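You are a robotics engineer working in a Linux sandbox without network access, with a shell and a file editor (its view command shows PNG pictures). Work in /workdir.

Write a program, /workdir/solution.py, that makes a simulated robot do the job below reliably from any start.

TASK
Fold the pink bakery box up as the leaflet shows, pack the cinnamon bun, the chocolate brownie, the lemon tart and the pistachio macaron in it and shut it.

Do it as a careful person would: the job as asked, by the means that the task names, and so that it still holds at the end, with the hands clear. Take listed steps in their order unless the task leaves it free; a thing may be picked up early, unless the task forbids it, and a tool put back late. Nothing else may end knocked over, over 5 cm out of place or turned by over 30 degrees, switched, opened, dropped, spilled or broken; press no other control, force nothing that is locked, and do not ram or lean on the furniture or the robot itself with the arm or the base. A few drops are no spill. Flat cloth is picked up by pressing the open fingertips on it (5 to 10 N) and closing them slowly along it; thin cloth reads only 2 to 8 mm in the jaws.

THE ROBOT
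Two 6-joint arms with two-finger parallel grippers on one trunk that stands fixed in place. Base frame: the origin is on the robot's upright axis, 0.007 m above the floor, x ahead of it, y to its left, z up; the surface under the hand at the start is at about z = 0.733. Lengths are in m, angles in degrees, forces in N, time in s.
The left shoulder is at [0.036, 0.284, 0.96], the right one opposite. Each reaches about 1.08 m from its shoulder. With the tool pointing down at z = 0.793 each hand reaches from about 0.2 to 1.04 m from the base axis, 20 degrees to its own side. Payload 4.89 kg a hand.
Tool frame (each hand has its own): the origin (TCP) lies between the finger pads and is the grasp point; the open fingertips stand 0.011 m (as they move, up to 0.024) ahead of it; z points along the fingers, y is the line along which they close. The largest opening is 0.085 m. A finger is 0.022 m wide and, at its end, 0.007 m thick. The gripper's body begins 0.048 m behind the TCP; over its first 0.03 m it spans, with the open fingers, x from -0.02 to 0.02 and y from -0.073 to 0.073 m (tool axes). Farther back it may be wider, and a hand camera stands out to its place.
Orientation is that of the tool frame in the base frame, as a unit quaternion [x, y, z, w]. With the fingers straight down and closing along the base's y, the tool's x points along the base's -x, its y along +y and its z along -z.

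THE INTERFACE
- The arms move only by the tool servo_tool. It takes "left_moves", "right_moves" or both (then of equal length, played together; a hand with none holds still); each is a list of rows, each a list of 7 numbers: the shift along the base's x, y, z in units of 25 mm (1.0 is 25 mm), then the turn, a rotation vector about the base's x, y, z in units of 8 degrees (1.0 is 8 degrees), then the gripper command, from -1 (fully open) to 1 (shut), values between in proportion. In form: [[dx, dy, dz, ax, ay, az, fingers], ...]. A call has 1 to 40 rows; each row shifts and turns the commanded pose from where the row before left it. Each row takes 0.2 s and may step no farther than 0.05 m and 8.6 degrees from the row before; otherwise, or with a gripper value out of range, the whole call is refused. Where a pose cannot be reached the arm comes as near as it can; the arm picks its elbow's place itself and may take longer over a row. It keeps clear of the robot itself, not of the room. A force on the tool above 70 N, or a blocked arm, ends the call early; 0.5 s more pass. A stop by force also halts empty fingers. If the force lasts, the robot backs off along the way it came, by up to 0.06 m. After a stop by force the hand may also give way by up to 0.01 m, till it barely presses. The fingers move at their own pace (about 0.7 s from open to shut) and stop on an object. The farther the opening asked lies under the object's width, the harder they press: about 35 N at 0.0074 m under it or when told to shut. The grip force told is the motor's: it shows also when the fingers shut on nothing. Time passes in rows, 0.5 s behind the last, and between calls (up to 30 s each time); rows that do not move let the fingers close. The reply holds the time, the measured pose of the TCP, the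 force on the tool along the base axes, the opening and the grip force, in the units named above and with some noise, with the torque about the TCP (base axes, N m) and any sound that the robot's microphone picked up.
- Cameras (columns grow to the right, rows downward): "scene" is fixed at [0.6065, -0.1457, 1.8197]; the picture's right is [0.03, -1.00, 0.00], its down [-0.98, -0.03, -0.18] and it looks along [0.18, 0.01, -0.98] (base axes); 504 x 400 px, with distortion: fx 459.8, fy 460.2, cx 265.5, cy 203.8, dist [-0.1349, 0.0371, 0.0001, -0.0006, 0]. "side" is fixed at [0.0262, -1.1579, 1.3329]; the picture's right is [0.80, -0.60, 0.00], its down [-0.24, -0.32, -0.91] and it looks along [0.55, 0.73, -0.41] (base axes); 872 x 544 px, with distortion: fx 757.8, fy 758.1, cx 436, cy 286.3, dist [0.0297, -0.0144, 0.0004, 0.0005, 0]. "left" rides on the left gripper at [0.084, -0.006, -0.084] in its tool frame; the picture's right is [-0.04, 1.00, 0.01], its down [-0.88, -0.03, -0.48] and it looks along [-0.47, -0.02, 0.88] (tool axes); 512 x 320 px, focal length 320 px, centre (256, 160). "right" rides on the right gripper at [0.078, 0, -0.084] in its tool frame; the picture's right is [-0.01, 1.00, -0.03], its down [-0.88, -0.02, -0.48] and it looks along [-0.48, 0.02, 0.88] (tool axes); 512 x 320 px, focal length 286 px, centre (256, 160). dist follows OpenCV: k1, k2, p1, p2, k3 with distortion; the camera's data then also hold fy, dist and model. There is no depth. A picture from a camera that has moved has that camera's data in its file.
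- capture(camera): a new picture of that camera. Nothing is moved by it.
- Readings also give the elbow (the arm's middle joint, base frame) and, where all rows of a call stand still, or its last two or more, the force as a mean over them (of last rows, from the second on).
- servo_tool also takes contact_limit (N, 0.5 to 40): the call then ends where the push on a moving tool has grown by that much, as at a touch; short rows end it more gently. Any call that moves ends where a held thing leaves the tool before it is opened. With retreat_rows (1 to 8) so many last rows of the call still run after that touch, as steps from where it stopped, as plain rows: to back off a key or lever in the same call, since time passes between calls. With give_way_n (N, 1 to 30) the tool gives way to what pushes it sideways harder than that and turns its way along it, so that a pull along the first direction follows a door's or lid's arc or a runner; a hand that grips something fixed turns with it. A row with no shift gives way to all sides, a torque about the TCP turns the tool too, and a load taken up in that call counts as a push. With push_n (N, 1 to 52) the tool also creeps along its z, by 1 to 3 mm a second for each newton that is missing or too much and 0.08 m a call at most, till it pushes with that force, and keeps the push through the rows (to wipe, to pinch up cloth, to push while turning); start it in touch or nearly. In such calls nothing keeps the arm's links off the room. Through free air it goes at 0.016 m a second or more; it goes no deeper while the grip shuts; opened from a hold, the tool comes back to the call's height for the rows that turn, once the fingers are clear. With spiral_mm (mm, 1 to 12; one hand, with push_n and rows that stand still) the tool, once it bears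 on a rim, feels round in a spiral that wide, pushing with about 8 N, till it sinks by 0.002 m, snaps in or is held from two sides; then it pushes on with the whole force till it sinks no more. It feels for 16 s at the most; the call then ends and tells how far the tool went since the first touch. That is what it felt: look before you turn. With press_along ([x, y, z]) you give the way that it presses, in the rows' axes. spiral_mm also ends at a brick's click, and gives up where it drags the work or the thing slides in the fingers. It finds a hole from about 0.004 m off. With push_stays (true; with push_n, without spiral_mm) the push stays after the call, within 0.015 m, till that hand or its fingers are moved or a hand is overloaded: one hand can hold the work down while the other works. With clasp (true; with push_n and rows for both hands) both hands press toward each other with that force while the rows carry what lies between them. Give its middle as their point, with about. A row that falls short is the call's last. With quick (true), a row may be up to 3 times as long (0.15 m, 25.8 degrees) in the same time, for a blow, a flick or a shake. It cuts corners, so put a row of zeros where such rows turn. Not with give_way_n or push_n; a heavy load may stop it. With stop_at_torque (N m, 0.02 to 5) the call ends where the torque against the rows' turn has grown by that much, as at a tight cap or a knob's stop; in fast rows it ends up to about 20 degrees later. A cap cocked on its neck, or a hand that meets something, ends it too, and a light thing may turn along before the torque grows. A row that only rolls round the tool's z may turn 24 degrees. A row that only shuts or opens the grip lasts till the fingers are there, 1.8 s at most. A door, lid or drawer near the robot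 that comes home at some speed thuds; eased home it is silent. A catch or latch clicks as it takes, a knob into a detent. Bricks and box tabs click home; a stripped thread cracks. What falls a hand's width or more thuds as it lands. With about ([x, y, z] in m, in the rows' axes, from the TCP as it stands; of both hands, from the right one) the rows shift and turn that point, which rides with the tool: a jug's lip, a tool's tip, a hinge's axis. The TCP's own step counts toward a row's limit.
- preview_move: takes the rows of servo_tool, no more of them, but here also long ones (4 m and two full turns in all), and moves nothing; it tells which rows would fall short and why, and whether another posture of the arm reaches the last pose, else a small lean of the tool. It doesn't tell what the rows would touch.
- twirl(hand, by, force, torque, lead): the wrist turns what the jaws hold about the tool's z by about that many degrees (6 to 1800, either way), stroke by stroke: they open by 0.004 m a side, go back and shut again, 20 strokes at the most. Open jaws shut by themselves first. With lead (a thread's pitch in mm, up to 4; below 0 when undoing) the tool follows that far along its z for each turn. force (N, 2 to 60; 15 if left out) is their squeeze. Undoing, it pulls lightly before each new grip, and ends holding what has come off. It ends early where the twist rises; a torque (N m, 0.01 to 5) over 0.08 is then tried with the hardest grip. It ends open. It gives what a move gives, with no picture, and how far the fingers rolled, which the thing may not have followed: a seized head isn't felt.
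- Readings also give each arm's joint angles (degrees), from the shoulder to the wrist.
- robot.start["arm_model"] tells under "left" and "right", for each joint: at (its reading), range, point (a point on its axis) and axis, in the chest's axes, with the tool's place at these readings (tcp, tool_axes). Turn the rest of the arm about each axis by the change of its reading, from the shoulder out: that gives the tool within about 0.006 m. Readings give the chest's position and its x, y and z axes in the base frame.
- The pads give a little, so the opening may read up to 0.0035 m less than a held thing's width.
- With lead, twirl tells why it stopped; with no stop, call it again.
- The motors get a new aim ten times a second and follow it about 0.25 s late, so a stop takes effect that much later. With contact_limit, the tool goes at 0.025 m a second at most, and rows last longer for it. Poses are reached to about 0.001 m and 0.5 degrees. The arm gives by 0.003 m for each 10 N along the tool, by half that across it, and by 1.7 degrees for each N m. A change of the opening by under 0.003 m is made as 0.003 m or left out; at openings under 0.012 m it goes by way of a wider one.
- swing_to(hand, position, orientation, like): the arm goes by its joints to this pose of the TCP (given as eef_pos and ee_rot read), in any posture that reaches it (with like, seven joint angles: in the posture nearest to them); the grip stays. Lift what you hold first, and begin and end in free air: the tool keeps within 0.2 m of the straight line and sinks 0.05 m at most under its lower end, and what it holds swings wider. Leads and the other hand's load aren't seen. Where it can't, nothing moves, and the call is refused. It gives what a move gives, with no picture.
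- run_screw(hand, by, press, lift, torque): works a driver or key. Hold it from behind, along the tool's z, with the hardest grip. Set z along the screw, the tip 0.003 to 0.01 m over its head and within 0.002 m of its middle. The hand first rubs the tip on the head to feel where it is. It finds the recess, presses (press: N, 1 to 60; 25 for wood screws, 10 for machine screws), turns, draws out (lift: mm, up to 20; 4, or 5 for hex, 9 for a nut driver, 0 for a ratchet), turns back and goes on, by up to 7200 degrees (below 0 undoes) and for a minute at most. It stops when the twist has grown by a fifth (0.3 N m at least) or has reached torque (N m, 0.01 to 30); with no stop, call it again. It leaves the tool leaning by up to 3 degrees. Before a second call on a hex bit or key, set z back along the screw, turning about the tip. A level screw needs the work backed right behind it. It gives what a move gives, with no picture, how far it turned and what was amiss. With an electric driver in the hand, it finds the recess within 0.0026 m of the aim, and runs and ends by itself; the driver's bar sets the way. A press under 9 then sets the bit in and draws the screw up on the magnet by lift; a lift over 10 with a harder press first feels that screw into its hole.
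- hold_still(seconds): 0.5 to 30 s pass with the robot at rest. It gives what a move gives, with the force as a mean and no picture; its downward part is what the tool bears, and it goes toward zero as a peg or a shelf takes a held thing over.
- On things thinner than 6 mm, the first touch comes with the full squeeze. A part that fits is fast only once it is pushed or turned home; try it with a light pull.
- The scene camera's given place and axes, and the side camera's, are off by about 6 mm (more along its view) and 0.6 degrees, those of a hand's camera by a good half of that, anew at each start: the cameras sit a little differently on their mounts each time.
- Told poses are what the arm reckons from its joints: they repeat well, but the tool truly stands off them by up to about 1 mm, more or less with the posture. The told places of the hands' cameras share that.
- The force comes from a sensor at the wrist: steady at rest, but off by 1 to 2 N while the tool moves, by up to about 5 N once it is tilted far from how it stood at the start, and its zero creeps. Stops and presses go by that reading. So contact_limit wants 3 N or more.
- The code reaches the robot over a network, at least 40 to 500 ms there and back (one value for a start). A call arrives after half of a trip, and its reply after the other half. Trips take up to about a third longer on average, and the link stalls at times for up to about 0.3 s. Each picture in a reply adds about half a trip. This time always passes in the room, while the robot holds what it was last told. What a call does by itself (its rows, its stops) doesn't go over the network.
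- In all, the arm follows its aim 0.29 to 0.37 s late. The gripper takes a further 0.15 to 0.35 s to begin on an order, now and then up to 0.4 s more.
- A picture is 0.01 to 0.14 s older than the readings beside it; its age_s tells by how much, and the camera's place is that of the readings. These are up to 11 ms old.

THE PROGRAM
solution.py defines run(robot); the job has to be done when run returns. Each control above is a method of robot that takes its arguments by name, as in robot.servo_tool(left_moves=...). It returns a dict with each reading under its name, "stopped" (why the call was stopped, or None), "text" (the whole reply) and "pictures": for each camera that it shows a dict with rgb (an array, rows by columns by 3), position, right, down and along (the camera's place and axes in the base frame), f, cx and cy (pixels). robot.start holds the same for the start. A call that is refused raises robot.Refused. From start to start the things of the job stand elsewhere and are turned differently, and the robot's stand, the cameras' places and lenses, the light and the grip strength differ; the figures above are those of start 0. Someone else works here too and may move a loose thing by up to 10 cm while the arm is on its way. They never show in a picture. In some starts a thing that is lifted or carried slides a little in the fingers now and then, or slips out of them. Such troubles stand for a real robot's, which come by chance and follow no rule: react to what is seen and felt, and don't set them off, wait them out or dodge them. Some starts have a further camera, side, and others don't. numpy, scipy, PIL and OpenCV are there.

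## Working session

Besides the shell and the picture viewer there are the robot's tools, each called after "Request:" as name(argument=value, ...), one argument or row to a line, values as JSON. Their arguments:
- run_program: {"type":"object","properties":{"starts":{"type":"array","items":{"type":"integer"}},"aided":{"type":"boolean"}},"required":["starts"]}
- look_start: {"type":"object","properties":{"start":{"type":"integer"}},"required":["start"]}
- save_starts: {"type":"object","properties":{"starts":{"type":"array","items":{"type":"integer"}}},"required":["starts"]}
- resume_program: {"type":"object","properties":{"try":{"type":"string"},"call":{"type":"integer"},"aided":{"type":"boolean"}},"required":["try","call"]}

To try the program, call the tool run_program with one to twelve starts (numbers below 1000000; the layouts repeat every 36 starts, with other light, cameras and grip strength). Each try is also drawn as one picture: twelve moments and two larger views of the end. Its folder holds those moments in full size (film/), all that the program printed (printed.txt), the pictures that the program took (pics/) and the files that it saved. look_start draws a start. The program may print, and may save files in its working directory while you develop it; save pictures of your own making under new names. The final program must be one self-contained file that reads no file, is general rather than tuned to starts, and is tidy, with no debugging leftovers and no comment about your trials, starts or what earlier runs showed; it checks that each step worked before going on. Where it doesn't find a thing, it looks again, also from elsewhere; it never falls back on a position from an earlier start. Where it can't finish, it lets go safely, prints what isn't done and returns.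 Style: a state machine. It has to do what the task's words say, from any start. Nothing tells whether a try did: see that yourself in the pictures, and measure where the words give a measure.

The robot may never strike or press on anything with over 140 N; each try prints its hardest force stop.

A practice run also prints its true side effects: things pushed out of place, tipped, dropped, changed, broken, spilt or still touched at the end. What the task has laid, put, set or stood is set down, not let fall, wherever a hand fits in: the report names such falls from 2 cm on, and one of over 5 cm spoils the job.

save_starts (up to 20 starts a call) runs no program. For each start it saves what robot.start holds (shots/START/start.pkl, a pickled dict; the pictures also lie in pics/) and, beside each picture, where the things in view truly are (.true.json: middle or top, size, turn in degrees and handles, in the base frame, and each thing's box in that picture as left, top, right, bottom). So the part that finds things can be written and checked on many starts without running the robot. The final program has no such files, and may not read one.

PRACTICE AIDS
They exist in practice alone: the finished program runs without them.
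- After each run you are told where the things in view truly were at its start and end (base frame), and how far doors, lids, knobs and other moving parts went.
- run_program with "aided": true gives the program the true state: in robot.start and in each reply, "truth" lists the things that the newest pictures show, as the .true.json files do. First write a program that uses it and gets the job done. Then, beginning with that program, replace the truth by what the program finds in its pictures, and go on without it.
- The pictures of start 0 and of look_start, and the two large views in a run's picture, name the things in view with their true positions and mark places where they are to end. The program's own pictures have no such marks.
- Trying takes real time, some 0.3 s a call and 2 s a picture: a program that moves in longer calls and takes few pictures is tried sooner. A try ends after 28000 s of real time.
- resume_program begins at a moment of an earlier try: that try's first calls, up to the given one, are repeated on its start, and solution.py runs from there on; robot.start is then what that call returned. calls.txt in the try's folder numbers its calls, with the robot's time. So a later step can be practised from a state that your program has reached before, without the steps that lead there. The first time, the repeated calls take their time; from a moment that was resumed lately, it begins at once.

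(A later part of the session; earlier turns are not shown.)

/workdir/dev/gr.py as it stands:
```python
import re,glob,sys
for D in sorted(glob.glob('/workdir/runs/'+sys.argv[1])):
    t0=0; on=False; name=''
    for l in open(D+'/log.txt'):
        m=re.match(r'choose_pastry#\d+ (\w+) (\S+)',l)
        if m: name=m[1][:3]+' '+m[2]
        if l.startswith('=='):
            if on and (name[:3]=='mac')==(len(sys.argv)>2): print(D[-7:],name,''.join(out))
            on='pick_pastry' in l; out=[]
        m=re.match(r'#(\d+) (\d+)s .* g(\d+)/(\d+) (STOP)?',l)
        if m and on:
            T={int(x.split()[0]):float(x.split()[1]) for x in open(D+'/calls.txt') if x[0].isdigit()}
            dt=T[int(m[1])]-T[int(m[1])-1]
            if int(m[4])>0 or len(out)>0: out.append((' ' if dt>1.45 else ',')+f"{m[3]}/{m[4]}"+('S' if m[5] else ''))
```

Request:
run_program(
  starts=[9,10,17,20,21,23,25,26,27,29,30,34],
  aided=true,
)

```text
start 9: the program ran to its end; ended at 1109 s after 441 calls; force stops 0; side effects: none; picture: runs/051_start9/film.png
truly, at the start (base frame, m): pink bakery box middle [0.853, -0.33, 0.734], turned -179.0 degrees; cinnamon bun middle [0.778, 0.002, 0.757], turned -125.0 degrees; pink bakery box inside top [0.853, -0.332, 0.735], turned -179.0 degrees; chocolate brownie middle [1.006, 0.003, 0.755], turned -98.0 degrees; lemon tart middle [0.928, -0.004, 0.754], turned -116.0 degrees; pistachio macaron middle [0.861, 0.015, 0.757], turned 152.0 degrees; pink bakery box right back ear middle [0.741, -0.449, 0.734], turned to 0.0 degrees (shut 90.0, open 0.0); pink bakery box right side middle [0.74, -0.331, 0.734], turned to 0.0 degrees (shut 90.0, open 0.0); pink bakery box right lid wing middle [0.753, -0.566, 0.734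], turned to 0.0 degrees (shut 90.0, open 0.0); pink bakery box back wall middle [0.854, -0.449, 0.734], turned to -0.0 degrees (shut 90.0, open 0.0); pink bakery box right front ear middle [0.739, -0.214, 0.734], turned to -0.0 degrees (shut 90.0, open 0.0); pink bakery box lid middle [0.855, -0.562, 0.734], turned to 0.0 degrees (shut 90.0, open 0.0)
truly, at the end (base frame, m): pink bakery box middle [0.808, -0.238, 0.734], turned 166.0 degrees; cinnamon bun middle [0.849, -0.21, 0.749], turned -124.0 degrees; pink bakery box inside top [0.807, -0.24, 0.735], turned 166.0 degrees; chocolate brownie middle [0.831, -0.281, 0.747], turned -148.0 degrees; lemon tart middle [0.762, -0.264, 0.745], turned 124.0 degrees; pistachio macaron middle [0.784, -0.193, 0.748], turned 167.0 degrees
truly, parts that move: pink bakery box right back ear turns from 90 (shut) to 0 (open) degrees: 0 at the start, 0 to 165.5 on the way, 89.7 at the end; pink bakery box right side turns from 90 (shut) to 0 (open) degrees: 0 at the start, 0 to 132.6 on the way, 89.3 at the end; pink bakery box right lid wing turns from 90 (shut) to 0 (open) degrees: 0 at the start, 0 to 160.3 on the way, 94.9 at the end; pink bakery box back wall turns from 90 (shut) to 0 (open) degrees: -0 at the start, -0.5 to 89.7 on the way, 87.7 at the end; pink bakery box right front ear turns from 90 (shut) to 0 (open) degrees: -0 at the start, -0 to 159.2 on the way, 89.6 at the end; pink bakery box lid turns from 90 (shut) to 0 (open) degrees: 0 at the start, -1.5 to 92.7 on the way, 92.7 at the end; pink bakery box left back ear turns from 90 (shut) to 0 (open) degrees: 0 at the start, -2.4 to 158.7 on the way, 90.3 at the end; pink bakery box left side turns from 90 (shut) to 0 (open) degrees: 0 at the start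, 0 to 135.6 on the way, 88.8 at the end
The box is folded, packed and shut.

start 10: the program ran to its end; ended at 1224 s after 472 calls; force stops 0; side effects: none; picture: runs/051_start10/film.png
truly, at the start (base frame, m): pink bakery box middle [0.766, -0.24, 0.749], turned -172.0 degrees; cinnamon bun middle [1.0, 0.057, 0.774], turned -141.0 degrees; pink bakery box inside top [0.766, -0.242, 0.75], turned -172.0 degrees; chocolate brownie middle [0.795, 0.056, 0.77], turned -91.0 degrees; lemon tart middle [0.849, 0.101, 0.769], turned -142.0 degrees; pistachio macaron middle [0.896, 0.001, 0.772], turned 18.0 degrees; pink bakery box right back ear middle [0.67, -0.372, 0.749], turned to 0.0 degrees (shut 90.0, open 0.0); pink bakery box right lid wing middle [0.696, -0.487, 0.749], turned to 0.0 degrees (shut 90.0, open 0.0); pink bakery box back wall middle [0.782, -0.358, 0.749], turned to -0.0 degrees (shut 90.0, open 0.0); pink bakery box right side middle [0.653, -0.256, 0.749], turned to 0.0 degrees (shut 90.0, open 0.0); pink bakery box lid middle [0.797, -0.47, 0.749], turned to 0.0 degrees (shut 90.0, open 0.0); pink bakery box inner wall middle [0.741, -0.065, 0.749], turned to -0.0 degrees (shut 90.0, open 0.0); pink bakery box left back ear middle [0.894, -0.341, 0.749], turned to 0.0 degrees (shut 90.0, open 0.0); pink bakery box lid flap middle [0.812, -0.577, 0.749], turned to 0.0 degrees (shut 90.0, open 0.0); pink bakery box wall top middle [0.745, -0.094, 0.749], turned to -0.0 degrees (shut 90.0, open 0.0); pink bakery box right front ear middle [0.637, -0.14, 0.749], turned to -0.0 degrees (shut 90.0, open 0.0)
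truly, at the end (base frame, m): pink bakery box middle [0.751, -0.174, 0.749], turned 173.0 degrees; cinnamon bun middle [0.785, -0.141, 0.765], turned -126.0 degrees; pink bakery box inside top [0.75, -0.176, 0.75], turned 173.0 degrees; chocolate brownie middle [0.72, -0.133, 0.762], turned -52.0 degrees; lemon tart middle [0.716, -0.204, 0.76], turned -142.0 degrees; pistachio macaron middle [0.779, -0.213, 0.764], turned 2.0 degrees
truly, parts that move: pink bakery box right back ear turns from 90 (shut) to 0 (open) degrees: 0 at the start, -0.9 to 163.9 on the way, 89.7 at the end; pink bakery box right lid wing turns from 90 (shut) to 0 (open) degrees: 0 at the start, 0 to 162.7 on the way, 96.4 at the end; pink bakery box back wall turns from 90 (shut) to 0 (open) degrees: -0 at the start, -1.1 to 89.5 on the way, 87.7 at the end; pink bakery box right side turns from 90 (shut) to 0 (open) degrees: 0 at the start, 0 to 134.7 on the way, 89.3 at the end; pink bakery box lid turns from 90 (shut) to 0 (open) degrees: 0 at the start, -1.5 to 92.5 on the way, 92.5 at the end; pink bakery box inner wall turns from 90 (shut) to 0 (open) degrees: -0 at the start, -0 to 117.7 on the way, 99 at the end; pink bakery box left back ear turns from 90 (shut) to 0 (open) degrees: 0 at the start, -3.1 to 161.4 on the way, 90.4 at the end; pink bakery box lid flap turns from 90 (shut) to 0 (open) degrees: 0 at the start, 0 to 98.6 on the way, 87.2 at the end
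The box is folded, packed and shut.

start 17: the program ran to its end; ended at 1358 s after 476 calls; force stops 0; side effects: bake bun broken; picture: runs/051_start17/film.png
truly, at the start (base frame, m): pink bakery box middle [0.758, -0.191, 0.732], turned 173.0 degrees; cinnamon bun middle [0.622, 0.155, 0.759], turned 42.0 degrees; pink bakery box inside top [0.758, -0.192, 0.734], turned 173.0 degrees; chocolate brownie middle [0.718, 0.156, 0.756], turned -91.0 degrees; lemon tart middle [0.781, 0.13, 0.755], turned 11.0 degrees; pistachio macaron middle [0.853, 0.13, 0.757], turned 37.0 degrees; walnut serving board middle [0.747, 0.143, 0.737], turned -98.0 degrees; pink bakery box right back ear middle [0.632, -0.294, 0.732], turned to 0.0 degrees (shut 90.0, open 0.0); dish cloth middle [0.813, 0.593, 0.892], its own corners [[0.736, 0.664, 0.892], [0.737, 0.66, 0.894], [0.888, 0.658, 0.893], [0.888, 0.659, 0.892]], 52% lying open; pink bakery box right side middle [0.646, -0.177, 0.732], turned to 0.0 degrees (shut 90.0, open 0.0); pink bakery box right lid wing middle [0.628, -0.411, 0.732], turned to 0.0 degrees (shut 90.0, open 0.0); pink bakery box back wall middle [0.744, -0.308, 0.732], turned to -0.0 degrees (shut 90.0, open 0.0); pink bakery box lid middle [0.731, -0.42, 0.732], turned to 0.0 degrees (shut 90.0, open 0.0); pink bakery box right front ear middle [0.66, -0.06, 0.732], turned to -0.0 degrees (shut 90.0, open 0.0); pink bakery box inner wall middle [0.78, -0.014, 0.732], turned to -0.0 degrees (shut 90.0, open 0.0); pink bakery box front wall middle [0.773, -0.073, 0.732], turned to -0.0 degrees (shut 90.0, open 0.0)
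truly, at the end (base frame, m): pink bakery box middle [0.73, -0.196, 0.732], turned 179.0 degrees; cinnamon bun middle [0.769, -0.157, 0.749], turned 43.0 degrees; pink bakery box inside top [0.73, -0.198, 0.734], turned 179.0 degrees; chocolate brownie middle [0.699, -0.155, 0.746], turned -46.0 degrees; lemon tart middle [0.697, -0.228, 0.745], turned 26.0 degrees; pistachio macaron middle [0.766, -0.233, 0.748], turned 37.0 degrees; pink bakery box right back ear middle [0.671, -0.283, 0.759], turned to 89.5 degrees (shut 90.0, open 0.0)
truly, parts that move: pink bakery box right back ear turns from 90 (shut) to 0 (open) degrees: 0 at the start, -0.4 to 163.3 on the way, 89.5 at the end; pink bakery box right side turns from 90 (shut) to 0 (open) degrees: 0 at the start, 0 to 134.4 on the way, 89.4 at the end; pink bakery box right lid wing turns from 90 (shut) to 0 (open) degrees: 0 at the start, 0 to 159.6 on the way, 94.8 at the end; pink bakery box back wall turns from 90 (shut) to 0 (open) degrees: -0 at the start, -1.1 to 90.5 on the way, 87.7 at the end; pink bakery box lid turns from 90 (shut) to 0 (open) degrees: 0 at the start, -1.6 to 92.6 on the way, 92.6 at the end; pink bakery box right front ear turns from 90 (shut) to 0 (open) degrees: -0 at the start, -0.4 to 155.3 on the way, 89.6 at the end; pink bakery box inner wall turns from 90 (shut) to 0 (open) degrees: -0 at the start, -0 to 113.2 on the way, 98.5 at the end; pink bakery box front wall turns from 90 (shut) to 0 (open) degrees: -0 at the start, -0 to 90.4 on the way, 89.5 at the end
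Could not crease the far wing: the fold stands at 84 degrees instead of 100.
The box is folded, packed and shut.

start 20: the program ran to its end; ended at 1239 s after 443 calls; force stops 0; side effects: none; picture: runs/051_start20/film.png
truly, at the start (base frame, m): pink bakery box middle [0.791, -0.335, 0.749], turned -176.0 degrees; cinnamon bun middle [0.769, -0.044, 0.774], turned -98.0 degrees; pink bakery box inside top [0.791, -0.337, 0.751], turned -176.0 degrees; chocolate brownie middle [0.834, -0.007, 0.772], turned 16.0 degrees; lemon tart middle [0.902, -0.034, 0.771], turned -151.0 degrees; pistachio macaron middle [0.969, -0.007, 0.774], turned -106.0 degrees; pink bakery box right side middle [0.678, -0.342, 0.749], turned to 0.0 degrees (shut 90.0, open 0.0); pink bakery box right back ear middle [0.686, -0.459, 0.749], turned to 0.0 degrees (shut 90.0, open 0.0); pink bakery box right front ear middle [0.671, -0.225, 0.749], turned to -0.0 degrees (shut 90.0, open 0.0); pink bakery box back wall middle [0.798, -0.453, 0.749], turned to -0.0 degrees (shut 90.0, open 0.0); pink bakery box front wall middle [0.783, -0.217, 0.749], turned to -0.0 degrees (shut 90.0, open 0.0); pink bakery box right lid wing middle [0.703, -0.576, 0.749], turned to 0.0 degrees (shut 90.0, open 0.0); pink bakery box wall top middle [0.781, -0.187, 0.749], turned to -0.0 degrees (shut 90.0, open 0.0); pink bakery box inner wall middle [0.78, -0.158, 0.749], turned to -0.0 degrees (shut 90.0, open 0.0); pink bakery box lid middle [0.806, -0.566, 0.749], turned to 0.0 degrees (shut 90.0, open 0.0); pink bakery box left side middle [0.904, -0.328, 0.749], turned to 0.0 degrees (shut 90.0, open 0.0)
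truly, at the end (base frame, m): pink bakery box middle [0.744, -0.299, 0.749], turned 170.0 degrees; cinnamon bun middle [0.718, -0.256, 0.765], turned -98.0 degrees; pink bakery box inside top [0.744, -0.301, 0.751], turned 170.0 degrees; chocolate brownie middle [0.781, -0.27, 0.763], turned 35.0 degrees; lemon tart middle [0.704, -0.33, 0.761], turned 104.0 degrees; pistachio macaron middle [0.773, -0.34, 0.764], turned -151.0 degrees; pink bakery box right back ear middle [0.673, -0.377, 0.776], turned to 89.7 degrees (shut 90.0, open 0.0); pink bakery box right lid wing middle [0.667, -0.29, 0.782], turned to 100.3 degrees (shut 90.0, open 0.0); pink bakery box right side middle [0.659, -0.285, 0.776], turned to 89.3 degrees (shut 90.0, open 0.0); pink bakery box back wall middle [0.728, -0.391, 0.776], turned to 87.7 degrees (shut 90.0, open 0.0)
truly, parts that move: pink bakery box right side turns from 90 (shut) to 0 (open) degrees: 0 at the start, 0 to 132.4 on the way, 89.3 at the end; pink bakery box right back ear turns from 90 (shut) to 0 (open) degrees: 0 at the start, 0 to 162.6 on the way, 89.7 at the end; pink bakery box right front ear turns from 90 (shut) to 0 (open) degrees: -0 at the start, -0 to 155.2 on the way, 89.6 at the end; pink bakery box back wall turns from 90 (shut) to 0 (open) degrees: -0 at the start, -0.9 to 89.1 on the way, 87.7 at the end; pink bakery box front wall turns from 90 (shut) to 0 (open) degrees: -0 at the start, -0 to 90.4 on the way, 89.6 at the end; pink bakery box right lid wing turns from 90 (shut) to 0 (open) degrees: 0 at the start, 0 to 168.8 on the way, 100.3 at the end; pink bakery box wall top turns from 90 (shut) to 0 (open) degrees: -0 at the start, -0.2 to 82 on the way, 79.2 at the end; pink bakery box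 inner wall turns from 90 (shut) to 0 (open) degrees: -0 at the start, -0 to 117.1 on the way, 99.9 at the end
The box is folded, packed and shut.

start 21: the program ran to its end; ended at 1178 s after 471 calls; force stops 0; side effects: none; picture: runs/051_start21/film.png
truly, at the start (base frame, m): pink bakery box middle [0.806, -0.193, 0.741], turned 162.0 degrees; cinnamon bun middle [0.726, 0.078, 0.764], turned 35.0 degrees; pink bakery box inside top [0.805, -0.194, 0.742], turned 162.0 degrees; chocolate brownie middle [0.918, 0.167, 0.763], turned -83.0 degrees; lemon tart middle [0.84, 0.109, 0.761], turned 9.0 degrees; pistachio macaron middle [0.774, 0.151, 0.765], turned -70.0 degrees; pink bakery box right back ear middle [0.662, -0.27, 0.741], turned to 0.0 degrees (shut 90.0, open 0.0); pink bakery box back wall middle [0.769, -0.305, 0.741], turned to -0.0 degrees (shut 90.0, open 0.0); pink bakery box right lid wing middle [0.636, -0.384, 0.741], turned to 0.0 degrees (shut 90.0, open 0.0); pink bakery box right side middle [0.698, -0.158, 0.741], turned to 0.0 degrees (shut 90.0, open 0.0); pink bakery box lid middle [0.734, -0.413, 0.741], turned to 0.0 degrees (shut 90.0, open 0.0); pink bakery box left back ear middle [0.877, -0.339, 0.741], turned to 0.0 degrees (shut 90.0, open 0.0); pink bakery box left lid wing middle [0.831, -0.448, 0.741], turned to 0.0 degrees (shut 90.0, open 0.0); pink bakery box right front ear middle [0.734, -0.046, 0.741], turned to -0.0 degrees (shut 90.0, open 0.0); pink bakery box left side middle [0.913, -0.227, 0.741], turned to -0.0 degrees (shut 90.0, open 0.0); pink bakery box lid flap middle [0.701, -0.516, 0.741], turned to 0.0 degrees (shut 90.0, open 0.0)
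truly, at the end (base frame, m): pink bakery box middle [0.752, -0.182, 0.741], turned 177.0 degrees; cinnamon bun middle [0.72, -0.141, 0.755], turned 34.0 degrees; pink bakery box inside top [0.752, -0.184, 0.742], turned 177.0 degrees; chocolate brownie middle [0.787, -0.22, 0.755], turned -63.0 degrees; lemon tart middle [0.79, -0.146, 0.752], turned 10.0 degrees; pistachio macaron middle [0.717, -0.218, 0.756], turned -175.0 degrees
truly, parts that move: pink bakery box right back ear turns from 90 (shut) to 0 (open) degrees: 0 at the start, 0 to 163.6 on the way, 89.6 at the end; pink bakery box back wall turns from 90 (shut) to 0 (open) degrees: -0 at the start, -1.1 to 89 on the way, 87.6 at the end; pink bakery box right lid wing turns from 90 (shut) to 0 (open) degrees: 0 at the start, 0 to 164.2 on the way, 97.3 at the end; pink bakery box right side turns from 90 (shut) to 0 (open) degrees: 0 at the start, 0 to 133.7 on the way, 89.3 at the end; pink bakery box lid turns from 90 (shut) to 0 (open) degrees: 0 at the start, -1.5 to 92.4 on the way, 92.4 at the end; pink bakery box left back ear turns from 90 (shut) to 0 (open) degrees: 0 at the start, -2.3 to 158.3 on the way, 89.5 at the end; pink bakery box left lid wing turns from 90 (shut) to 0 (open) degrees: 0 at the start, 0 to 160.4 on the way, 95.1 at the end; pink bakery box right front ear turns from 90 (shut) to 0 (open) degrees: -0 at the start, -0 to 157 on the way, 89.6 at the end
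Could not pick the pastry up: the fingers met something beside the lemon tart.
The box is folded, packed and shut.

start 23: the program ran to its end; ended at 1273 s after 505 calls; force stops 0; side effects: none; picture: runs/051_start23/film.png
truly, at the start (base frame, m): pink bakery box middle [0.826, -0.356, 0.736], turned 167.0 degrees; cinnamon bun middle [0.935, -0.075, 0.761], turned 78.0 degrees; pink bakery box inside top [0.825, -0.357, 0.738], turned 167.0 degrees; chocolate brownie middle [0.878, -0.043, 0.76], turned -109.0 degrees; lemon tart middle [0.815, -0.073, 0.757], turned 72.0 degrees; pistachio macaron middle [1.014, -0.049, 0.76], turned -160.0 degrees; pink bakery box right back ear middle [0.689, -0.445, 0.736], turned to 0.0 degrees (shut 90.0, open 0.0); pink bakery box right lid wing middle [0.673, -0.561, 0.736], turned to 0.0 degrees (shut 90.0, open 0.0); pink bakery box right side middle [0.715, -0.33, 0.736], turned to 0.0 degrees (shut 90.0, open 0.0); pink bakery box back wall middle [0.799, -0.471, 0.736], turned to -0.0 degrees (shut 90.0, open 0.0); pink bakery box lid middle [0.774, -0.581, 0.736], turned to 0.0 degrees (shut 90.0, open 0.0); pink bakery box right front ear middle [0.742, -0.216, 0.736], turned to -0.0 degrees (shut 90.0, open 0.0)
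truly, at the end (base frame, m): pink bakery box middle [0.778, -0.283, 0.736], turned 171.0 degrees; cinnamon bun middle [0.805, -0.322, 0.752], turned 63.0 degrees; pink bakery box inside top [0.777, -0.284, 0.738], turned 171.0 degrees; chocolate brownie middle [0.738, -0.312, 0.75], turned -69.0 degrees; lemon tart middle [0.752, -0.242, 0.748], turned 72.0 degrees; pistachio macaron middle [0.812, -0.25, 0.75], turned -175.0 degrees; pink bakery box right back ear middle [0.708, -0.361, 0.762], turned to 89.5 degrees (shut 90.0, open 0.0)
truly, parts that move: pink bakery box right back ear turns from 90 (shut) to 0 (open) degrees: 0 at the start, 0 to 165.5 on the way, 89.5 at the end; pink bakery box right lid wing turns from 90 (shut) to 0 (open) degrees: 0 at the start, 0 to 162.6 on the way, 96.2 at the end; pink bakery box right side turns from 90 (shut) to 0 (open) degrees: 0 at the start, 0 to 129.4 on the way, 90.2 at the end; pink bakery box back wall turns from 90 (shut) to 0 (open) degrees: -0 at the start, -1 to 89.8 on the way, 87.7 at the end; pink bakery box lid turns from 90 (shut) to 0 (open) degrees: 0 at the start, -1.4 to 92.8 on the way, 92.8 at the end; pink bakery box right front ear turns from 90 (shut) to 0 (open) degrees: -0 at the start, -0 to 156.2 on the way, 89.6 at the end; pink bakery box left back ear turns from 90 (shut) to 0 (open) degrees: 0 at the start, -3.9 to 162.9 on the way, 92.9 at the end; pink bakery box left side turns from 90 (shut) to 0 (open) degrees: 0 at the start, 0 to 136.3 on the way, 91.1 at the end
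Could not bend the near wing: the fold stands at 40 degrees instead of 55.
Could not crease the far wing: the fold stands at 76 degrees instead of 100.
The box is folded, packed and shut.

start 25: the program ran to its end; ended at 1130 s after 459 calls; force stops 0; side effects: none; picture: runs/051_start25/film.png
truly, at the start (base frame, m): pink bakery box middle [0.84, -0.23, 0.741], turned -178.0 degrees; cinnamon bun middle [0.739, 0.061, 0.766], turned -16.0 degrees; pink bakery box inside top [0.84, -0.232, 0.743], turned -178.0 degrees; chocolate brownie middle [0.886, 0.115, 0.764], turned -101.0 degrees; lemon tart middle [0.788, 0.115, 0.762], turned 53.0 degrees; pistachio macaron middle [0.902, 0.183, 0.766], turned -107.0 degrees; pink bakery box right back ear middle [0.73, -0.351, 0.741], turned to 0.0 degrees (shut 90.0, open 0.0); pink bakery box right side middle [0.727, -0.233, 0.741], turned to 0.0 degrees (shut 90.0, open 0.0); pink bakery box right lid wing middle [0.744, -0.468, 0.741], turned to 0.0 degrees (shut 90.0, open 0.0); pink bakery box right front ear middle [0.724, -0.116, 0.741], turned to -0.0 degrees (shut 90.0, open 0.0); pink bakery box back wall middle [0.843, -0.348, 0.741], turned to -0.0 degrees (shut 90.0, open 0.0); pink bakery box lid middle [0.846, -0.461, 0.741], turned to 0.0 degrees (shut 90.0, open 0.0); walnut serving board middle [0.835, 0.114, 0.746], turned -70.0 degrees; pink bakery box front wall middle [0.836, -0.112, 0.741], turned to -0.0 degrees (shut 90.0, open 0.0)
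truly, at the end (base frame, m): pink bakery box middle [0.766, -0.189, 0.741], turned 173.0 degrees; cinnamon bun middle [0.803, -0.158, 0.756], turned -15.0 degrees; pink bakery box inside top [0.766, -0.191, 0.743], turned 173.0 degrees; chocolate brownie middle [0.736, -0.145, 0.754], turned -53.0 degrees; lemon tart middle [0.727, -0.22, 0.753], turned 53.0 degrees; pistachio macaron middle [0.797, -0.228, 0.756], turned -152.0 degrees
truly, parts that move: pink bakery box right back ear turns from 90 (shut) to 0 (open) degrees: 0 at the start, -0.1 to 162.9 on the way, 89.6 at the end; pink bakery box right side turns from 90 (shut) to 0 (open) degrees: 0 at the start, 0 to 134.2 on the way, 89.3 at the end; pink bakery box right lid wing turns from 90 (shut) to 0 (open) degrees: 0 at the start, 0 to 163.5 on the way, 97 at the end; pink bakery box right front ear turns from 90 (shut) to 0 (open) degrees: -0 at the start, -0.1 to 154 on the way, 89.6 at the end; pink bakery box back wall turns from 90 (shut) to 0 (open) degrees: -0 at the start, -0.4 to 89.6 on the way, 87.7 at the end; pink bakery box lid turns from 90 (shut) to 0 (open) degrees: 0 at the start, -1.5 to 92.4 on the way, 92.4 at the end; pink bakery box front wall turns from 90 (shut) to 0 (open) degrees: -0 at the start, -0 to 90.2 on the way, 89.5 at the end; pink bakery box left back ear turns from 90 (shut) to 0 (open) degrees: 0 at the start, -1.3 to 159.6 on the way, 90.1 at the end
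The box is folded, packed and shut.

start 26: the program ran to its end; ended at 1176 s after 458 calls; force stops 0; side effects: bake brownie broken; picture: runs/051_start26/film.png
truly, at the start (base frame, m): pink bakery box middle [0.797, -0.155, 0.742], turned -169.0 degrees; cinnamon bun middle [0.898, 0.186, 0.766], turned 11.0 degrees; pink bakery box inside top [0.797, -0.156, 0.743], turned -169.0 degrees; chocolate brownie middle [0.734, 0.179, 0.764], turned -30.0 degrees; lemon tart middle [0.83, 0.158, 0.761], turned 105.0 degrees; pistachio macaron middle [0.668, 0.118, 0.765], turned -97.0 degrees; pink bakery box right back ear middle [0.709, -0.292, 0.742], turned to 0.0 degrees (shut 90.0, open 0.0); pink bakery box right side middle [0.686, -0.176, 0.742], turned to 0.0 degrees (shut 90.0, open 0.0); walnut serving board middle [0.781, 0.168, 0.746], turned -86.0 degrees; pink bakery box right lid wing middle [0.741, -0.405, 0.742], turned to 0.0 degrees (shut 90.0, open 0.0); pink bakery box right front ear middle [0.664, -0.061, 0.742], turned to -0.0 degrees (shut 90.0, open 0.0); pink bakery box back wall middle [0.82, -0.271, 0.742], turned to -0.0 degrees (shut 90.0, open 0.0); pink bakery box inner wall middle [0.763, 0.02, 0.742], turned to -0.0 degrees (shut 90.0, open 0.0); pink bakery box wall top middle [0.769, -0.009, 0.742], turned to -0.0 degrees (shut 90.0, open 0.0); pink bakery box lid middle [0.841, -0.382, 0.742], turned to 0.0 degrees (shut 90.0, open 0.0); pink bakery box front wall middle [0.774, -0.039, 0.742], turned to -0.0 degrees (shut 90.0, open 0.0)
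truly, at the end (base frame, m): pink bakery box middle [0.771, -0.157, 0.742], turned 174.0 degrees; cinnamon bun middle [0.733, -0.19, 0.758], turned 9.0 degrees; pink bakery box inside top [0.771, -0.158, 0.743], turned 174.0 degrees; chocolate brownie middle [0.808, -0.123, 0.756], turned -50.0 degrees; lemon tart middle [0.802, -0.196, 0.753], turned 75.0 degrees; pistachio macaron middle [0.741, -0.118, 0.757], turned -98.0 degrees; dish cloth middle [0.72, 0.606, 0.902], its own corners [[0.633, 0.662, 0.901], [0.634, 0.658, 0.903], [0.783, 0.683, 0.903], [0.782, 0.684, 0.901]], 52% lying open
truly, parts that move: pink bakery box right back ear turns from 90 (shut) to 0 (open) degrees: 0 at the start, 0 to 162.7 on the way, 89.7 at the end; pink bakery box right side turns from 90 (shut) to 0 (open) degrees: 0 at the start, 0 to 134.1 on the way, 89.3 at the end; pink bakery box right lid wing turns from 90 (shut) to 0 (open) degrees: 0 at the start, 0 to 164 on the way, 97.1 at the end; pink bakery box right front ear turns from 90 (shut) to 0 (open) degrees: -0 at the start, -0.1 to 157.3 on the way, 89.6 at the end; pink bakery box back wall turns from 90 (shut) to 0 (open) degrees: -0 at the start, -0.7 to 88.9 on the way, 87.6 at the end; pink bakery box inner wall turns from 90 (shut) to 0 (open) degrees: -0 at the start, -0 to 115.9 on the way, 99.5 at the end; pink bakery box wall top turns from 90 (shut) to 0 (open) degrees: -0 at the start, -0.2 to 81.5 on the way, 79.6 at the end; pink bakery box lid turns from 90 (shut) to 0 (open) degrees: 0 at the start, -1.5 to 92.4 on the way, 92.4 at the end
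The box is folded, packed and shut.

start 27: the program ran to its end; ended at 1103 s after 452 calls; force stops 0; side effects: none; picture: runs/051_start27/film.png
truly, at the start (base frame, m): pink bakery box middle [0.76, -0.316, 0.748], turned 171.0 degrees; cinnamon bun middle [0.913, -0.01, 0.772], turned 93.0 degrees; pink bakery box inside top [0.76, -0.318, 0.75], turned 171.0 degrees; chocolate brownie middle [0.828, -0.007, 0.772], turned -43.0 degrees; lemon tart middle [0.767, 0.071, 0.77], turned 117.0 degrees; pistachio macaron middle [0.677, 0.049, 0.772], turned -130.0 degrees; pink bakery box right back ear middle [0.631, -0.416, 0.748], turned to 0.0 degrees (shut 90.0, open 0.0); walnut serving board middle [0.792, 0.027, 0.753], turned 73.0 degrees; pink bakery box right side middle [0.649, -0.299, 0.748], turned to 0.0 degrees (shut 90.0, open 0.0); pink bakery box right lid wing middle [0.623, -0.533, 0.748], turned to 0.0 degrees (shut 90.0, open 0.0); pink bakery box right front ear middle [0.666, -0.183, 0.748], turned to -0.0 degrees (shut 90.0, open 0.0); pink bakery box back wall middle [0.743, -0.433, 0.748], turned to -0.0 degrees (shut 90.0, open 0.0); dish cloth middle [0.848, 0.483, 0.908], its own corners [[0.774, 0.556, 0.908], [0.775, 0.552, 0.909], [0.925, 0.545, 0.909], [0.925, 0.546, 0.908]], 52% lying open; pink bakery box lid middle [0.726, -0.545, 0.748], turned to 0.0 degrees (shut 90.0, open 0.0)
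truly, at the end (base frame, m): pink bakery box middle [0.702, -0.222, 0.748], turned 177.0 degrees; cinnamon bun middle [0.737, -0.262, 0.763], turned 79.0 degrees; pink bakery box inside top [0.702, -0.224, 0.75], turned 177.0 degrees; chocolate brownie middle [0.664, -0.256, 0.763], turned -63.0 degrees; lemon tart middle [0.671, -0.182, 0.761], turned 117.0 degrees; pistachio macaron middle [0.737, -0.188, 0.763], turned -130.0 degrees; pink bakery box right back ear middle [0.64, -0.307, 0.775], turned to 89.8 degrees (shut 90.0, open 0.0); pink bakery box back wall middle [0.697, -0.315, 0.775], turned to 87.7 degrees (shut 90.0, open 0.0); pink bakery box right lid wing middle [0.622, -0.222, 0.78], turned to 97.2 degrees (shut 90.0, open 0.0); pink bakery box right side middle [0.615, -0.218, 0.775], turned to 89.3 degrees (shut 90.0, open 0.0)
truly, parts that move: pink bakery box right back ear turns from 90 (shut) to 0 (open) degrees: 0 at the start, -0.8 to 161.4 on the way, 89.8 at the end; pink bakery box right side turns from 90 (shut) to 0 (open) degrees: 0 at the start, 0 to 134.7 on the way, 89.3 at the end; pink bakery box right lid wing turns from 90 (shut) to 0 (open) degrees: 0 at the start, 0 to 163.8 on the way, 97.2 at the end; pink bakery box right front ear turns from 90 (shut) to 0 (open) degrees: -0 at the start, -0.8 to 156.6 on the way, 89.6 at the end; pink bakery box back wall turns from 90 (shut) to 0 (open) degrees: -0 at the start, -1.8 to 88.7 on the way, 87.7 at the end; pink bakery box lid turns from 90 (shut) to 0 (open) degrees: 0 at the start, -1.4 to 92.6 on the way, 92.6 at the end; pink bakery box lid flap turns from 90 (shut) to 0 (open) degrees: 0 at the start, 0 to 98.2 on the way, 87.2 at the end; pink bakery box left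 back ear turns from 90 (shut) to 0 (open) degrees: 0 at the start, -0.7 to 163.2 on the way, 90.7 at the end
The box is folded, packed and shut.

start 29: the program ran to its end; ended at 1215 s after 483 calls; force stops 0; side effects: none; picture: runs/051_start29/film.png
truly, at the start (base frame, m): pink bakery box middle [0.775, -0.118, 0.744], turned -173.0 degrees; cinnamon bun middle [0.67, 0.152, 0.769], turned 31.0 degrees; pink bakery box inside top [0.775, -0.12, 0.746], turned -173.0 degrees; chocolate brownie middle [0.736, 0.2, 0.765], turned -122.0 degrees; lemon tart middle [0.831, 0.196, 0.765], turned -124.0 degrees; pistachio macaron middle [0.909, 0.23, 0.767], turned 6.0 degrees; pink bakery box right side middle [0.663, -0.131, 0.744], turned to 0.0 degrees (shut 90.0, open 0.0); pink bakery box right back ear middle [0.677, -0.248, 0.744], turned to 0.0 degrees (shut 90.0, open 0.0); pink bakery box right front ear middle [0.649, -0.015, 0.744], turned to -0.0 degrees (shut 90.0, open 0.0); pink bakery box back wall middle [0.789, -0.235, 0.744], turned to -0.0 degrees (shut 90.0, open 0.0); pink bakery box right lid wing middle [0.7, -0.363, 0.744], turned to 0.0 degrees (shut 90.0, open 0.0); pink bakery box front wall middle [0.761, 0.0, 0.744], turned to -0.0 degrees (shut 90.0, open 0.0); pink bakery box wall top middle [0.757, 0.029, 0.744], turned to -0.0 degrees (shut 90.0, open 0.0); pink bakery box lid middle [0.802, -0.348, 0.744], turned to 0.0 degrees (shut 90.0, open 0.0); pink bakery box inner wall middle [0.754, 0.058, 0.744], turned to -0.0 degrees (shut 90.0, open 0.0); pink bakery box left side middle [0.887, -0.105, 0.744], turned to 0.0 degrees (shut 90.0, open 0.0)
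truly, at the end (base frame, m): pink bakery box middle [0.775, -0.134, 0.744], turned 172.0 degrees; cinnamon bun middle [0.747, -0.09, 0.761], turned 31.0 degrees; pink bakery box inside top [0.775, -0.135, 0.746], turned 172.0 degrees; chocolate brownie middle [0.816, -0.1, 0.757], turned -143.0 degrees; lemon tart middle [0.802, -0.171, 0.757], turned -124.0 degrees; pistachio macaron middle [0.739, -0.163, 0.759], turned 6.0 degrees
truly, parts that move: pink bakery box right side turns from 90 (shut) to 0 (open) degrees: 0 at the start, 0 to 134.1 on the way, 90.1 at the end; pink bakery box right back ear turns from 90 (shut) to 0 (open) degrees: 0 at the start, 0 to 164.4 on the way, 89.5 at the end; pink bakery box right front ear turns from 90 (shut) to 0 (open) degrees: -0 at the start, -0 to 155.4 on the way, 89.6 at the end; pink bakery box back wall turns from 90 (shut) to 0 (open) degrees: -0 at the start, -1 to 89.8 on the way, 87.7 at the end; pink bakery box right lid wing turns from 90 (shut) to 0 (open) degrees: 0 at the start, 0 to 159.8 on the way, 94.9 at the end; pink bakery box front wall turns from 90 (shut) to 0 (open) degrees: -0 at the start, -0 to 90.3 on the way, 89.6 at the end; pink bakery box wall top turns from 90 (shut) to 0 (open) degrees: -0 at the start, -0.2 to 83.9 on the way, 80 at the end; pink bakery box lid turns from 90 (shut) to 0 (open) degrees: 0 at the start, -1.5 to 93 on the way, 93 at the end
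Could not crease the far wing: the fold stands at 88 degrees instead of 100.
The box is folded, packed and shut.

start 30: the program ran to its end; ended at 1292 s after 542 calls; force stops 0; side effects: none; picture: runs/051_start30/film.png
truly, at the start (base frame, m): pink bakery box middle [0.826, -0.162, 0.75], turned -170.0 degrees; cinnamon bun middle [0.792, 0.141, 0.773], turned 131.0 degrees; pink bakery box inside top [0.826, -0.163, 0.752], turned -170.0 degrees; chocolate brownie middle [0.869, 0.157, 0.773], turned 153.0 degrees; lemon tart middle [0.955, 0.093, 0.771], turned -142.0 degrees; pistachio macaron middle [1.025, 0.138, 0.772], turned -62.0 degrees; pink bakery box right back ear middle [0.735, -0.297, 0.75], turned to 0.0 degrees (shut 90.0, open 0.0); pink bakery box right side middle [0.714, -0.182, 0.75], turned to 0.0 degrees (shut 90.0, open 0.0); pink bakery box right lid wing middle [0.766, -0.411, 0.75], turned to 0.0 degrees (shut 90.0, open 0.0); pink bakery box back wall middle [0.846, -0.278, 0.75], turned to -0.0 degrees (shut 90.0, open 0.0); pink bakery box right front ear middle [0.694, -0.066, 0.75], turned to -0.0 degrees (shut 90.0, open 0.0); pink bakery box inner wall middle [0.794, 0.013, 0.75], turned to -0.0 degrees (shut 90.0, open 0.0); pink bakery box lid middle [0.866, -0.389, 0.75], turned to 0.0 degrees (shut 90.0, open 0.0); pink bakery box wall top middle [0.8, -0.016, 0.75], turned to -0.0 degrees (shut 90.0, open 0.0); pink bakery box front wall middle [0.805, -0.045, 0.75], turned to -0.0 degrees (shut 90.0, open 0.0)
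truly, at the end (base frame, m): pink bakery box middle [0.783, -0.12, 0.75], turned 169.0 degrees; cinnamon bun middle [0.756, -0.072, 0.765], turned 146.0 degrees; pink bakery box inside top [0.783, -0.121, 0.752], turned 169.0 degrees; chocolate brownie middle [0.743, -0.147, 0.765], turned -161.0 degrees; lemon tart middle [0.808, -0.159, 0.763], turned -141.0 degrees; pistachio macaron middle [0.822, -0.09, 0.764], turned -61.0 degrees
truly, parts that move: pink bakery box right back ear turns from 90 (shut) to 0 (open) degrees: 0 at the start, 0 to 161.3 on the way, 89.8 at the end; pink bakery box right side turns from 90 (shut) to 0 (open) degrees: 0 at the start, 0 to 133.7 on the way, 89.3 at the end; pink bakery box right lid wing turns from 90 (shut) to 0 (open) degrees: 0 at the start, 0 to 157.1 on the way, 93.3 at the end; pink bakery box back wall turns from 90 (shut) to 0 (open) degrees: -0 at the start, -1.4 to 89.5 on the way, 87.7 at the end; pink bakery box right front ear turns from 90 (shut) to 0 (open) degrees: -0 at the start, -0.1 to 153.1 on the way, 89.6 at the end; pink bakery box inner wall turns from 90 (shut) to 0 (open) degrees: -0 at the start, -0 to 117.6 on the way, 101.8 at the end; pink bakery box lid turns from 90 (shut) to 0 (open) degrees: 0 at the start, -1.5 to 92.6 on the way, 92.6 at the end; pink bakery box wall top turns from 90 (shut) to 0 (open) degrees: -0 at the start, -0.2 to 80.9 on the way, 77.2 at the end
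Could not crease the far wing: the fold stands at 88 degrees instead of 100.
Could not choose a pastry: the pistachio macaron has moved.
Could not pack the pastry: the cinnamon bun has slipped out of the jaws.
The box is folded, packed and shut.

start 34: the program ran to its end; ended at 1196 s after 455 calls; force stops 0; side effects: none; picture: runs/051_start34/film.png
truly, at the start (base frame, m): pink bakery box middle [0.778, -0.298, 0.736], turned 175.0 degrees; cinnamon bun middle [1.021, -0.008, 0.76], turned 108.0 degrees; pink bakery box inside top [0.778, -0.3, 0.738], turned 175.0 degrees; chocolate brownie middle [0.796, -0.026, 0.76], turned -32.0 degrees; lemon tart middle [0.862, 0.013, 0.758], turned 32.0 degrees; pistachio macaron middle [0.926, -0.056, 0.76], turned 143.0 degrees; pink bakery box right lid wing middle [0.656, -0.523, 0.736], turned to 0.0 degrees (shut 90.0, open 0.0); pink bakery box right back ear middle [0.655, -0.406, 0.736], turned to 0.0 degrees (shut 90.0, open 0.0); pink bakery box lid middle [0.758, -0.528, 0.736], turned to 0.0 degrees (shut 90.0, open 0.0); pink bakery box back wall middle [0.768, -0.416, 0.736], turned to -0.0 degrees (shut 90.0, open 0.0); pink bakery box right front ear middle [0.675, -0.171, 0.736], turned to -0.0 degrees (shut 90.0, open 0.0); pink bakery box lid flap middle [0.749, -0.636, 0.736], turned to 0.0 degrees (shut 90.0, open 0.0); pink bakery box right side middle [0.665, -0.288, 0.736], turned to 0.0 degrees (shut 90.0, open 0.0); pink bakery box inner wall middle [0.793, -0.121, 0.736], turned to -0.0 degrees (shut 90.0, open 0.0); pink bakery box left lid wing middle [0.861, -0.541, 0.736], turned to 0.0 degrees (shut 90.0, open 0.0); pink bakery box left back ear middle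 [0.881, -0.425, 0.736], turned to 0.0 degrees (shut 90.0, open 0.0)
truly, at the end (base frame, m): pink bakery box middle [0.743, -0.246, 0.736], turned 172.0 degrees; cinnamon bun middle [0.783, -0.209, 0.751], turned 93.0 degrees; pink bakery box inside top [0.743, -0.248, 0.738], turned 172.0 degrees; chocolate brownie middle [0.706, -0.277, 0.751], turned 37.0 degrees; lemon tart middle [0.715, -0.203, 0.748], turned 76.0 degrees; pistachio macaron middle [0.775, -0.287, 0.75], turned 128.0 degrees; pink bakery box right back ear middle [0.675, -0.326, 0.762], turned to 89.5 degrees (shut 90.0, open 0.0)
truly, parts that move: pink bakery box right lid wing turns from 90 (shut) to 0 (open) degrees: 0 at the start, 0 to 163.7 on the way, 97 at the end; pink bakery box right back ear turns from 90 (shut) to 0 (open) degrees: 0 at the start, 0 to 164.8 on the way, 89.5 at the end; pink bakery box lid turns from 90 (shut) to 0 (open) degrees: 0 at the start, -1.5 to 92.6 on the way, 92.6 at the end; pink bakery box back wall turns from 90 (shut) to 0 (open) degrees: -0 at the start, -1.9 to 90.5 on the way, 87.6 at the end; pink bakery box right front ear turns from 90 (shut) to 0 (open) degrees: -0 at the start, -0.1 to 153.9 on the way, 89.6 at the end; pink bakery box lid flap turns from 90 (shut) to 0 (open) degrees: 0 at the start, 0 to 101 on the way, 87.1 at the end; pink bakery box right side turns from 90 (shut) to 0 (open) degrees: 0 at the start, 0 to 134.1 on the way, 90.3 at the end; pink bakery box inner wall turns from 90 (shut) to 0 (open) degrees: -0 at the start, -0 to 116.6 on the way, 97.5 at the end
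The box is folded, packed and shut.
```

```bash
cd /workdir; python3 dev/cs.py 051 | cut -c1-700; python3 dev/gr.py '051_*' | cut -c1-200
```

```text
--- 051_start9 79 81 86 87 86 87 30 94 98 b40 44 52 49 b1 96 96 b39 |bro r42 m9 .84(-1,-1) g42/3.6 |tar r30 m10 .89(-2,-1) g45/1.4 |mac r30 m10 .83(0,-1) g50/1.2 |bun r-12 m10 .67(-1,1) g42/5.0 <shut_lid#421 ~95 [1,0,0 0 0] RBE90 BW88 LID93 LBE90 FLAP87 bun(34,38,17) brownie(34,-36,15) tart(-37,-36,13) macaron(-33,38,16)> err3@bend_far_wing
--- 051_start10 80 81 86 88 84 85 31 96 97 b38 45 46 48 b0 97 93 b39 |bun l42 m11 .74(0,2) g43/2.5 |mac r22 m10 .83(-2,-1) g45/2.1 |tar l0 m9 .83(-1,1) g48/1.7 |bro r22 m10 .77(2,0) g37/3.3 <shut_lid#452 ~95 [2,0,1 0 0] RBE90 BW88 LID92 LBE90 FLAP87 bun(32,36,19) brownie(-33,37,16) tart(-29,-34,14) macaron(34,-36,18)> err3@turn_far_front_ear
--- 051_start17 80 81 87 88 86 86 30 97 97 b39 49 48 50 b0 95 <crease_far_wing#259 ~84 FAILED the fold stands at 84 degrees instead of 100 [-1,-3,0 1 0] LW84> 101 b38 |mac l-12 m12 .65(-4,1) g48/2.1 |tar l0 m12 .80(1,1) g50/1.5 |bro r30 m12 .79(0,-1) g40/2.8 |bun l22 m10 .64(-1,-1) g40/4.3 <shut_lid#456 ~95 [2,0,0 0 0] RBE90 BW88 LID93 LBE94 FLAP87> err4@raise_lid
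--- 051_start20 79 80 86 88 85 85 30 95 97 b38 45 46 47 b1 101 100 b35 |mac r30 m9 .73(-1,0) g44/2.6 |tar r22 m9 .74(-2,1) g48/2.8 |bro r-12 m9 .87(2,3) g46/2.2 |bun r22 m12 .71(1,0) g44/1.6 <shut_lid#423 ~98 [1,-3,0 0 0] RBE90 BW88 LID92 LBE90 FLAP87 bun(-32,35,18) brownie(32,32,16) tart(-34,-40,14) macaron(36,-38,17)> err10@raise_lid
--- 051_start21 80 81 85 87 83 86 31 94 97 b38 47 46 48 b0 98 96 b39 |bro l36 m12 .82(1,1) g38/3.0 |tar r30 m12 .74(0,0) <pick_pastry_up#340 FAILED the fingers met something beside the lemon tart g73/0.0 tart(88,315,21)> |tar l22 m12 .76(-3,1) g52/1.7 |mac r22 m12 .87(-2,1) g46/1.8 |bun r22 m12 .63(2,-1) g48/1.5 <shut_lid#451 ~98 [2,-5,0 -1 0] RBE90 BW88 LID92 LBE90 FLAP87 bun(-31,35,16) brownie(39,-41,16) tart(39,33,13) macaron(-31,-42,17)> err5@shut_lid
--- 051_start23 77 81 86 87 85 85 30 97 98~89 b38 <bend_near_wing#217 ~40 FAILED the fold stands at 40 degrees instead of 55 [0,-1,1 0 0] RW40> 51 46 49 b2 97 <crease_far_wing#292 ~76 FAILED the fold stands at 76 degrees instead of 100 [1,1,1 0 0] LW78> 101 b39 |mac r42 m12 .88(2,1) g44/1.5 |bun r-12 m10 .77(0,0) g48/2.0 |bro r0 m10 .87(2,1) g40/1.8 |tar r12 m10 .86(0,1) g50/1.6 <shut_lid#485 ~95 [3,0,1 0 0] RBE90 BW88 LID93 LBE93 FLAP87 bun(36,-34,19) brownie(-32,-35,17) tart(-29,37,15) macaron(32,38,17)> err7@lay_lid_flat
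--- 051_start25 80 80 86 87 85 84 29 95 97 b38 48 56 51 b2 98 97 b40 |mac l22 m10 .87(-3,0) g48/1.9 |bro r30 m10 .85(1,-2) g45/1.8 |tar r0 m10 .91(2,1) g42/1.8 |bun r-12 m10 .75(1,0) g40/3.8 <shut_lid#439 ~94 [0,-1,0 0 0] RBE90 BW88 LID92 LBE90 FLAP87 bun(32,35,16) brownie(-36,39,14) tart(-35,-37,13) macaron(35,-36,16)> err5@turn_far_front_ear
--- 051_start26 80 81 87 87 84 86 31 95 96 b38 48 46 49 b1 98 91 b40 |bun l0 m13 .74(2,-3) g44/3.1 |tar r22 m13 .86(-2,-1) g45/2.8 |bro l30 m13 .79(-3,1) g42/0.5 |mac r30 m13 .85(0,-1) g49/1.8 <shut_lid#438 ~97 [2,-3,0 -1 0] RBE90 BW88 LID92 LBE90 FLAP87 bun(-33,-39,18) brownie(36,34,16) tart(37,-39,13) macaron(-31,34,17)> err3@place_tray
--- 051_start27 80 80 86 86 86 85 31 97 96 b40 48 41 46 b2 98 97 b38 |bun r22 m13 .72(-1,1) g47/1.3 |bro l0 m13 .84(2,3) g43/3.0 |tar r30 m13 .89(0,-1) g48/1.7 |mac l22 m11 .97(0,0) g45/2.5 <shut_lid#432 ~94 [0,0,1 0 0] RBE90 BW88 LID93 FLAP87 LBE91 bun(37,-38,17) brownie(-36,-37,17) tart(-33,38,15) macaron(33,36,17)> err4@bend_far_wing
--- 051_start29 80 80 86 88 84 85 31 98 98~90 b39 46 44 48 b1 95 <crease_far_wing#258 ~88 FAILED the fold stands at 88 degrees instead of 100 [-1,-1,0 0 0] LW85> 102 b41 |mac l0 m12 .76(1,0) g49/1.7 |tar l-12 m12 .87(3,-2) g42/2.9 |bro l30 m12 .81(0,-2) g40/2.1 |bun r22 m12 .70(2,0) g48/1.7 <shut_lid#463 ~95 [0,-1,0 0 0] RBE90 BW88 LID93 LBE94 FLAP87 bun(-34,38,18) brownie(35,38,14) tart(32,-34,14) macaron(-32,-35,16)> err5@raise_lid
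--- 051_start30 80 80 86 86 84 83 30 96 96 b38 47 40 49 b0 94 <crease_far_wing#259 ~88 FAILED the fold stands at 88 degrees instead of 100 [-2,-4,0 -1 0] LW81> 101 b40 <choose_pastry#314 macaron l36 m12 0.90(0,-2) FAILED the pistachio macaron has moved macaron(156,290,24)> |mac l30 m12 .89(1,0) g48/2.9 |tar l22 m12 .76(0,-1) g46/2.0 |bro l0 m12 .83(1,-3) g38/2.9 |bun r22 m12 .64(1,-3) g47/2.1 <pack_pastry#455 FAILED the cinnamon bun has slipped out of the jaws> |bun r22 m12 .63(1,-3) g44/3.5 <shut_lid#522 ~97 [1,-3,0 0 0] RBE90 BW88 LID93 LBE89 FLAP87 bun(-35,39,17) brownie(-33,-37,17) tart(33,-36,15) macaron(33,34,16)> err5@turn_far_front_ear
--- 051_start34 80 80 86 87 85 84 29 96 98 b40 46 50 51 b2 98 96 b40 |bun r42 m9 .58(-1,-2) g43/1.5 |mac r-12 m9 .74(-2,1) g49/0.6 |tar r12 m9 .75(-1,-1) g51/1.4 |bro r22 m13 .81(1,0) g39/2.5 <shut_lid#435 ~95 [1,0,0 -1 0] RBE90 LID93 BW88 FLAP87 LBE92 bun(36,41,17) brownie(-31,-36,17) tart(-32,39,14) macaron(38,-37,16)> err5@lock_front
start10 bun l42 ,46/1,46/0,43/2,43/2,43/2
start10 tar l0  51/1,51/1,51/0,48/2,48/2,48/2
start10 bro r22 ,44/1,44/0 40/1,40/2,40/1 37/3,37/3,37/3
start17 tar l0  50/2,50/2,50/2
start17 bro r30  43/1,43/0,43/0 40/2,40/3,40/3
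start17 bun l22 ,52/1 50/1S,50/1,50/1 47/0S,47/1,47/1 44/6S,44/1S,44/1 49/1S,40/4,40/4
start20 tar r22 ,52/2,51/1,51/1,48/2,48/3,48/3
start20 bro r-12  50/1,49/0,50/1 46/2,46/2,46/2
start20 bun r22 ,48/1 44/2,44/2,44/2
start21 bro l36  40/1,40/1,40/2 38/3,38/3,38/3
start21 tar r30 
start21 tar l22  56/1,56/0,56/1,52/2,52/1,52/2
start21 bun r22  52/1,52/1,52/1,48/2,48/2,48/2
start23 bun r-12 ,51/1,51/1,51/1,48/2,48/2,48/2
start23 bro r0 ,45/1,45/0,42/1,42/1,42/1,40/2,40/2,40/2
start23 tar r12  54/1,54/0,54/0,51/2,50/1,50/2
start25 bro r30  50/1,50/1,50/0 45/2,45/1,45/2
start25 tar r0  48/1,48/0,48/0 46/1S,46/1,46/0 43/2S,52/0S,42/2
start25 bun r-12 ,46/1 44/2S,44/1,44/1,40/5,40/4,40/4
start26 bun l0 ,47/1,47/1,44/3,44/3,44/3
start26 tar r22  51/1,52/0,51/0 50/1,50/1,50/0,48/1,48/1,48/1 45/2,45/2,45/3
start26 bro l30 ,48/1,46/1,45/2,45/1 42/11,42/2S,42/0
start27 bun r22  50/1,50/1,50/1,47/2,47/2,47/1
start27 bro l0 ,48/1,48/0,45/1,45/2,45/1,43/3,43/3,43/3
start27 tar r30 ,48/2,48/2,48/2
start29 tar l-12  50/1,50/1,50/0,47/1,47/1,47/2 45/3S 44/1,44/1,42/3,42/3,42/3
start29 bro l30 ,40/2,40/1,40/2
start29 bun r22 ,50/1,50/1,47/2,47/2,48/2
start30 tar l22 ,50/1 49/1,49/0,49/0,46/2,46/2,46/2
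start30 bro l0  44/1,44/1,44/1 42/1S,41/2,41/1 38/3,38/4,38/3
start30 bun r22 ,50/1,50/0 49/1,49/1,49/1 47/2S,47/2S,47/2S
start30 bun r22  47/1S,47/1,47/1 47/7S 49/2S,44/4
start34 bun r42  43/2,43/2,43/2
start34 tar r12 ,54/1,54/1,51/2,51/2,51/1
start34 bro r22 ,45/1 42/1,42/1,42/1 39/2,39/2,39/2
_start9 bro r42  46/1,46/0,46/1,42/3,42/3,42/4
_start9 tar r30 ,49/1,49/0,45/2,45/2,45/1
_start9 bun r-12  50/1,50/1,50/1 47/1S,47/1,47/1 48/14S,42/6,42/5
```

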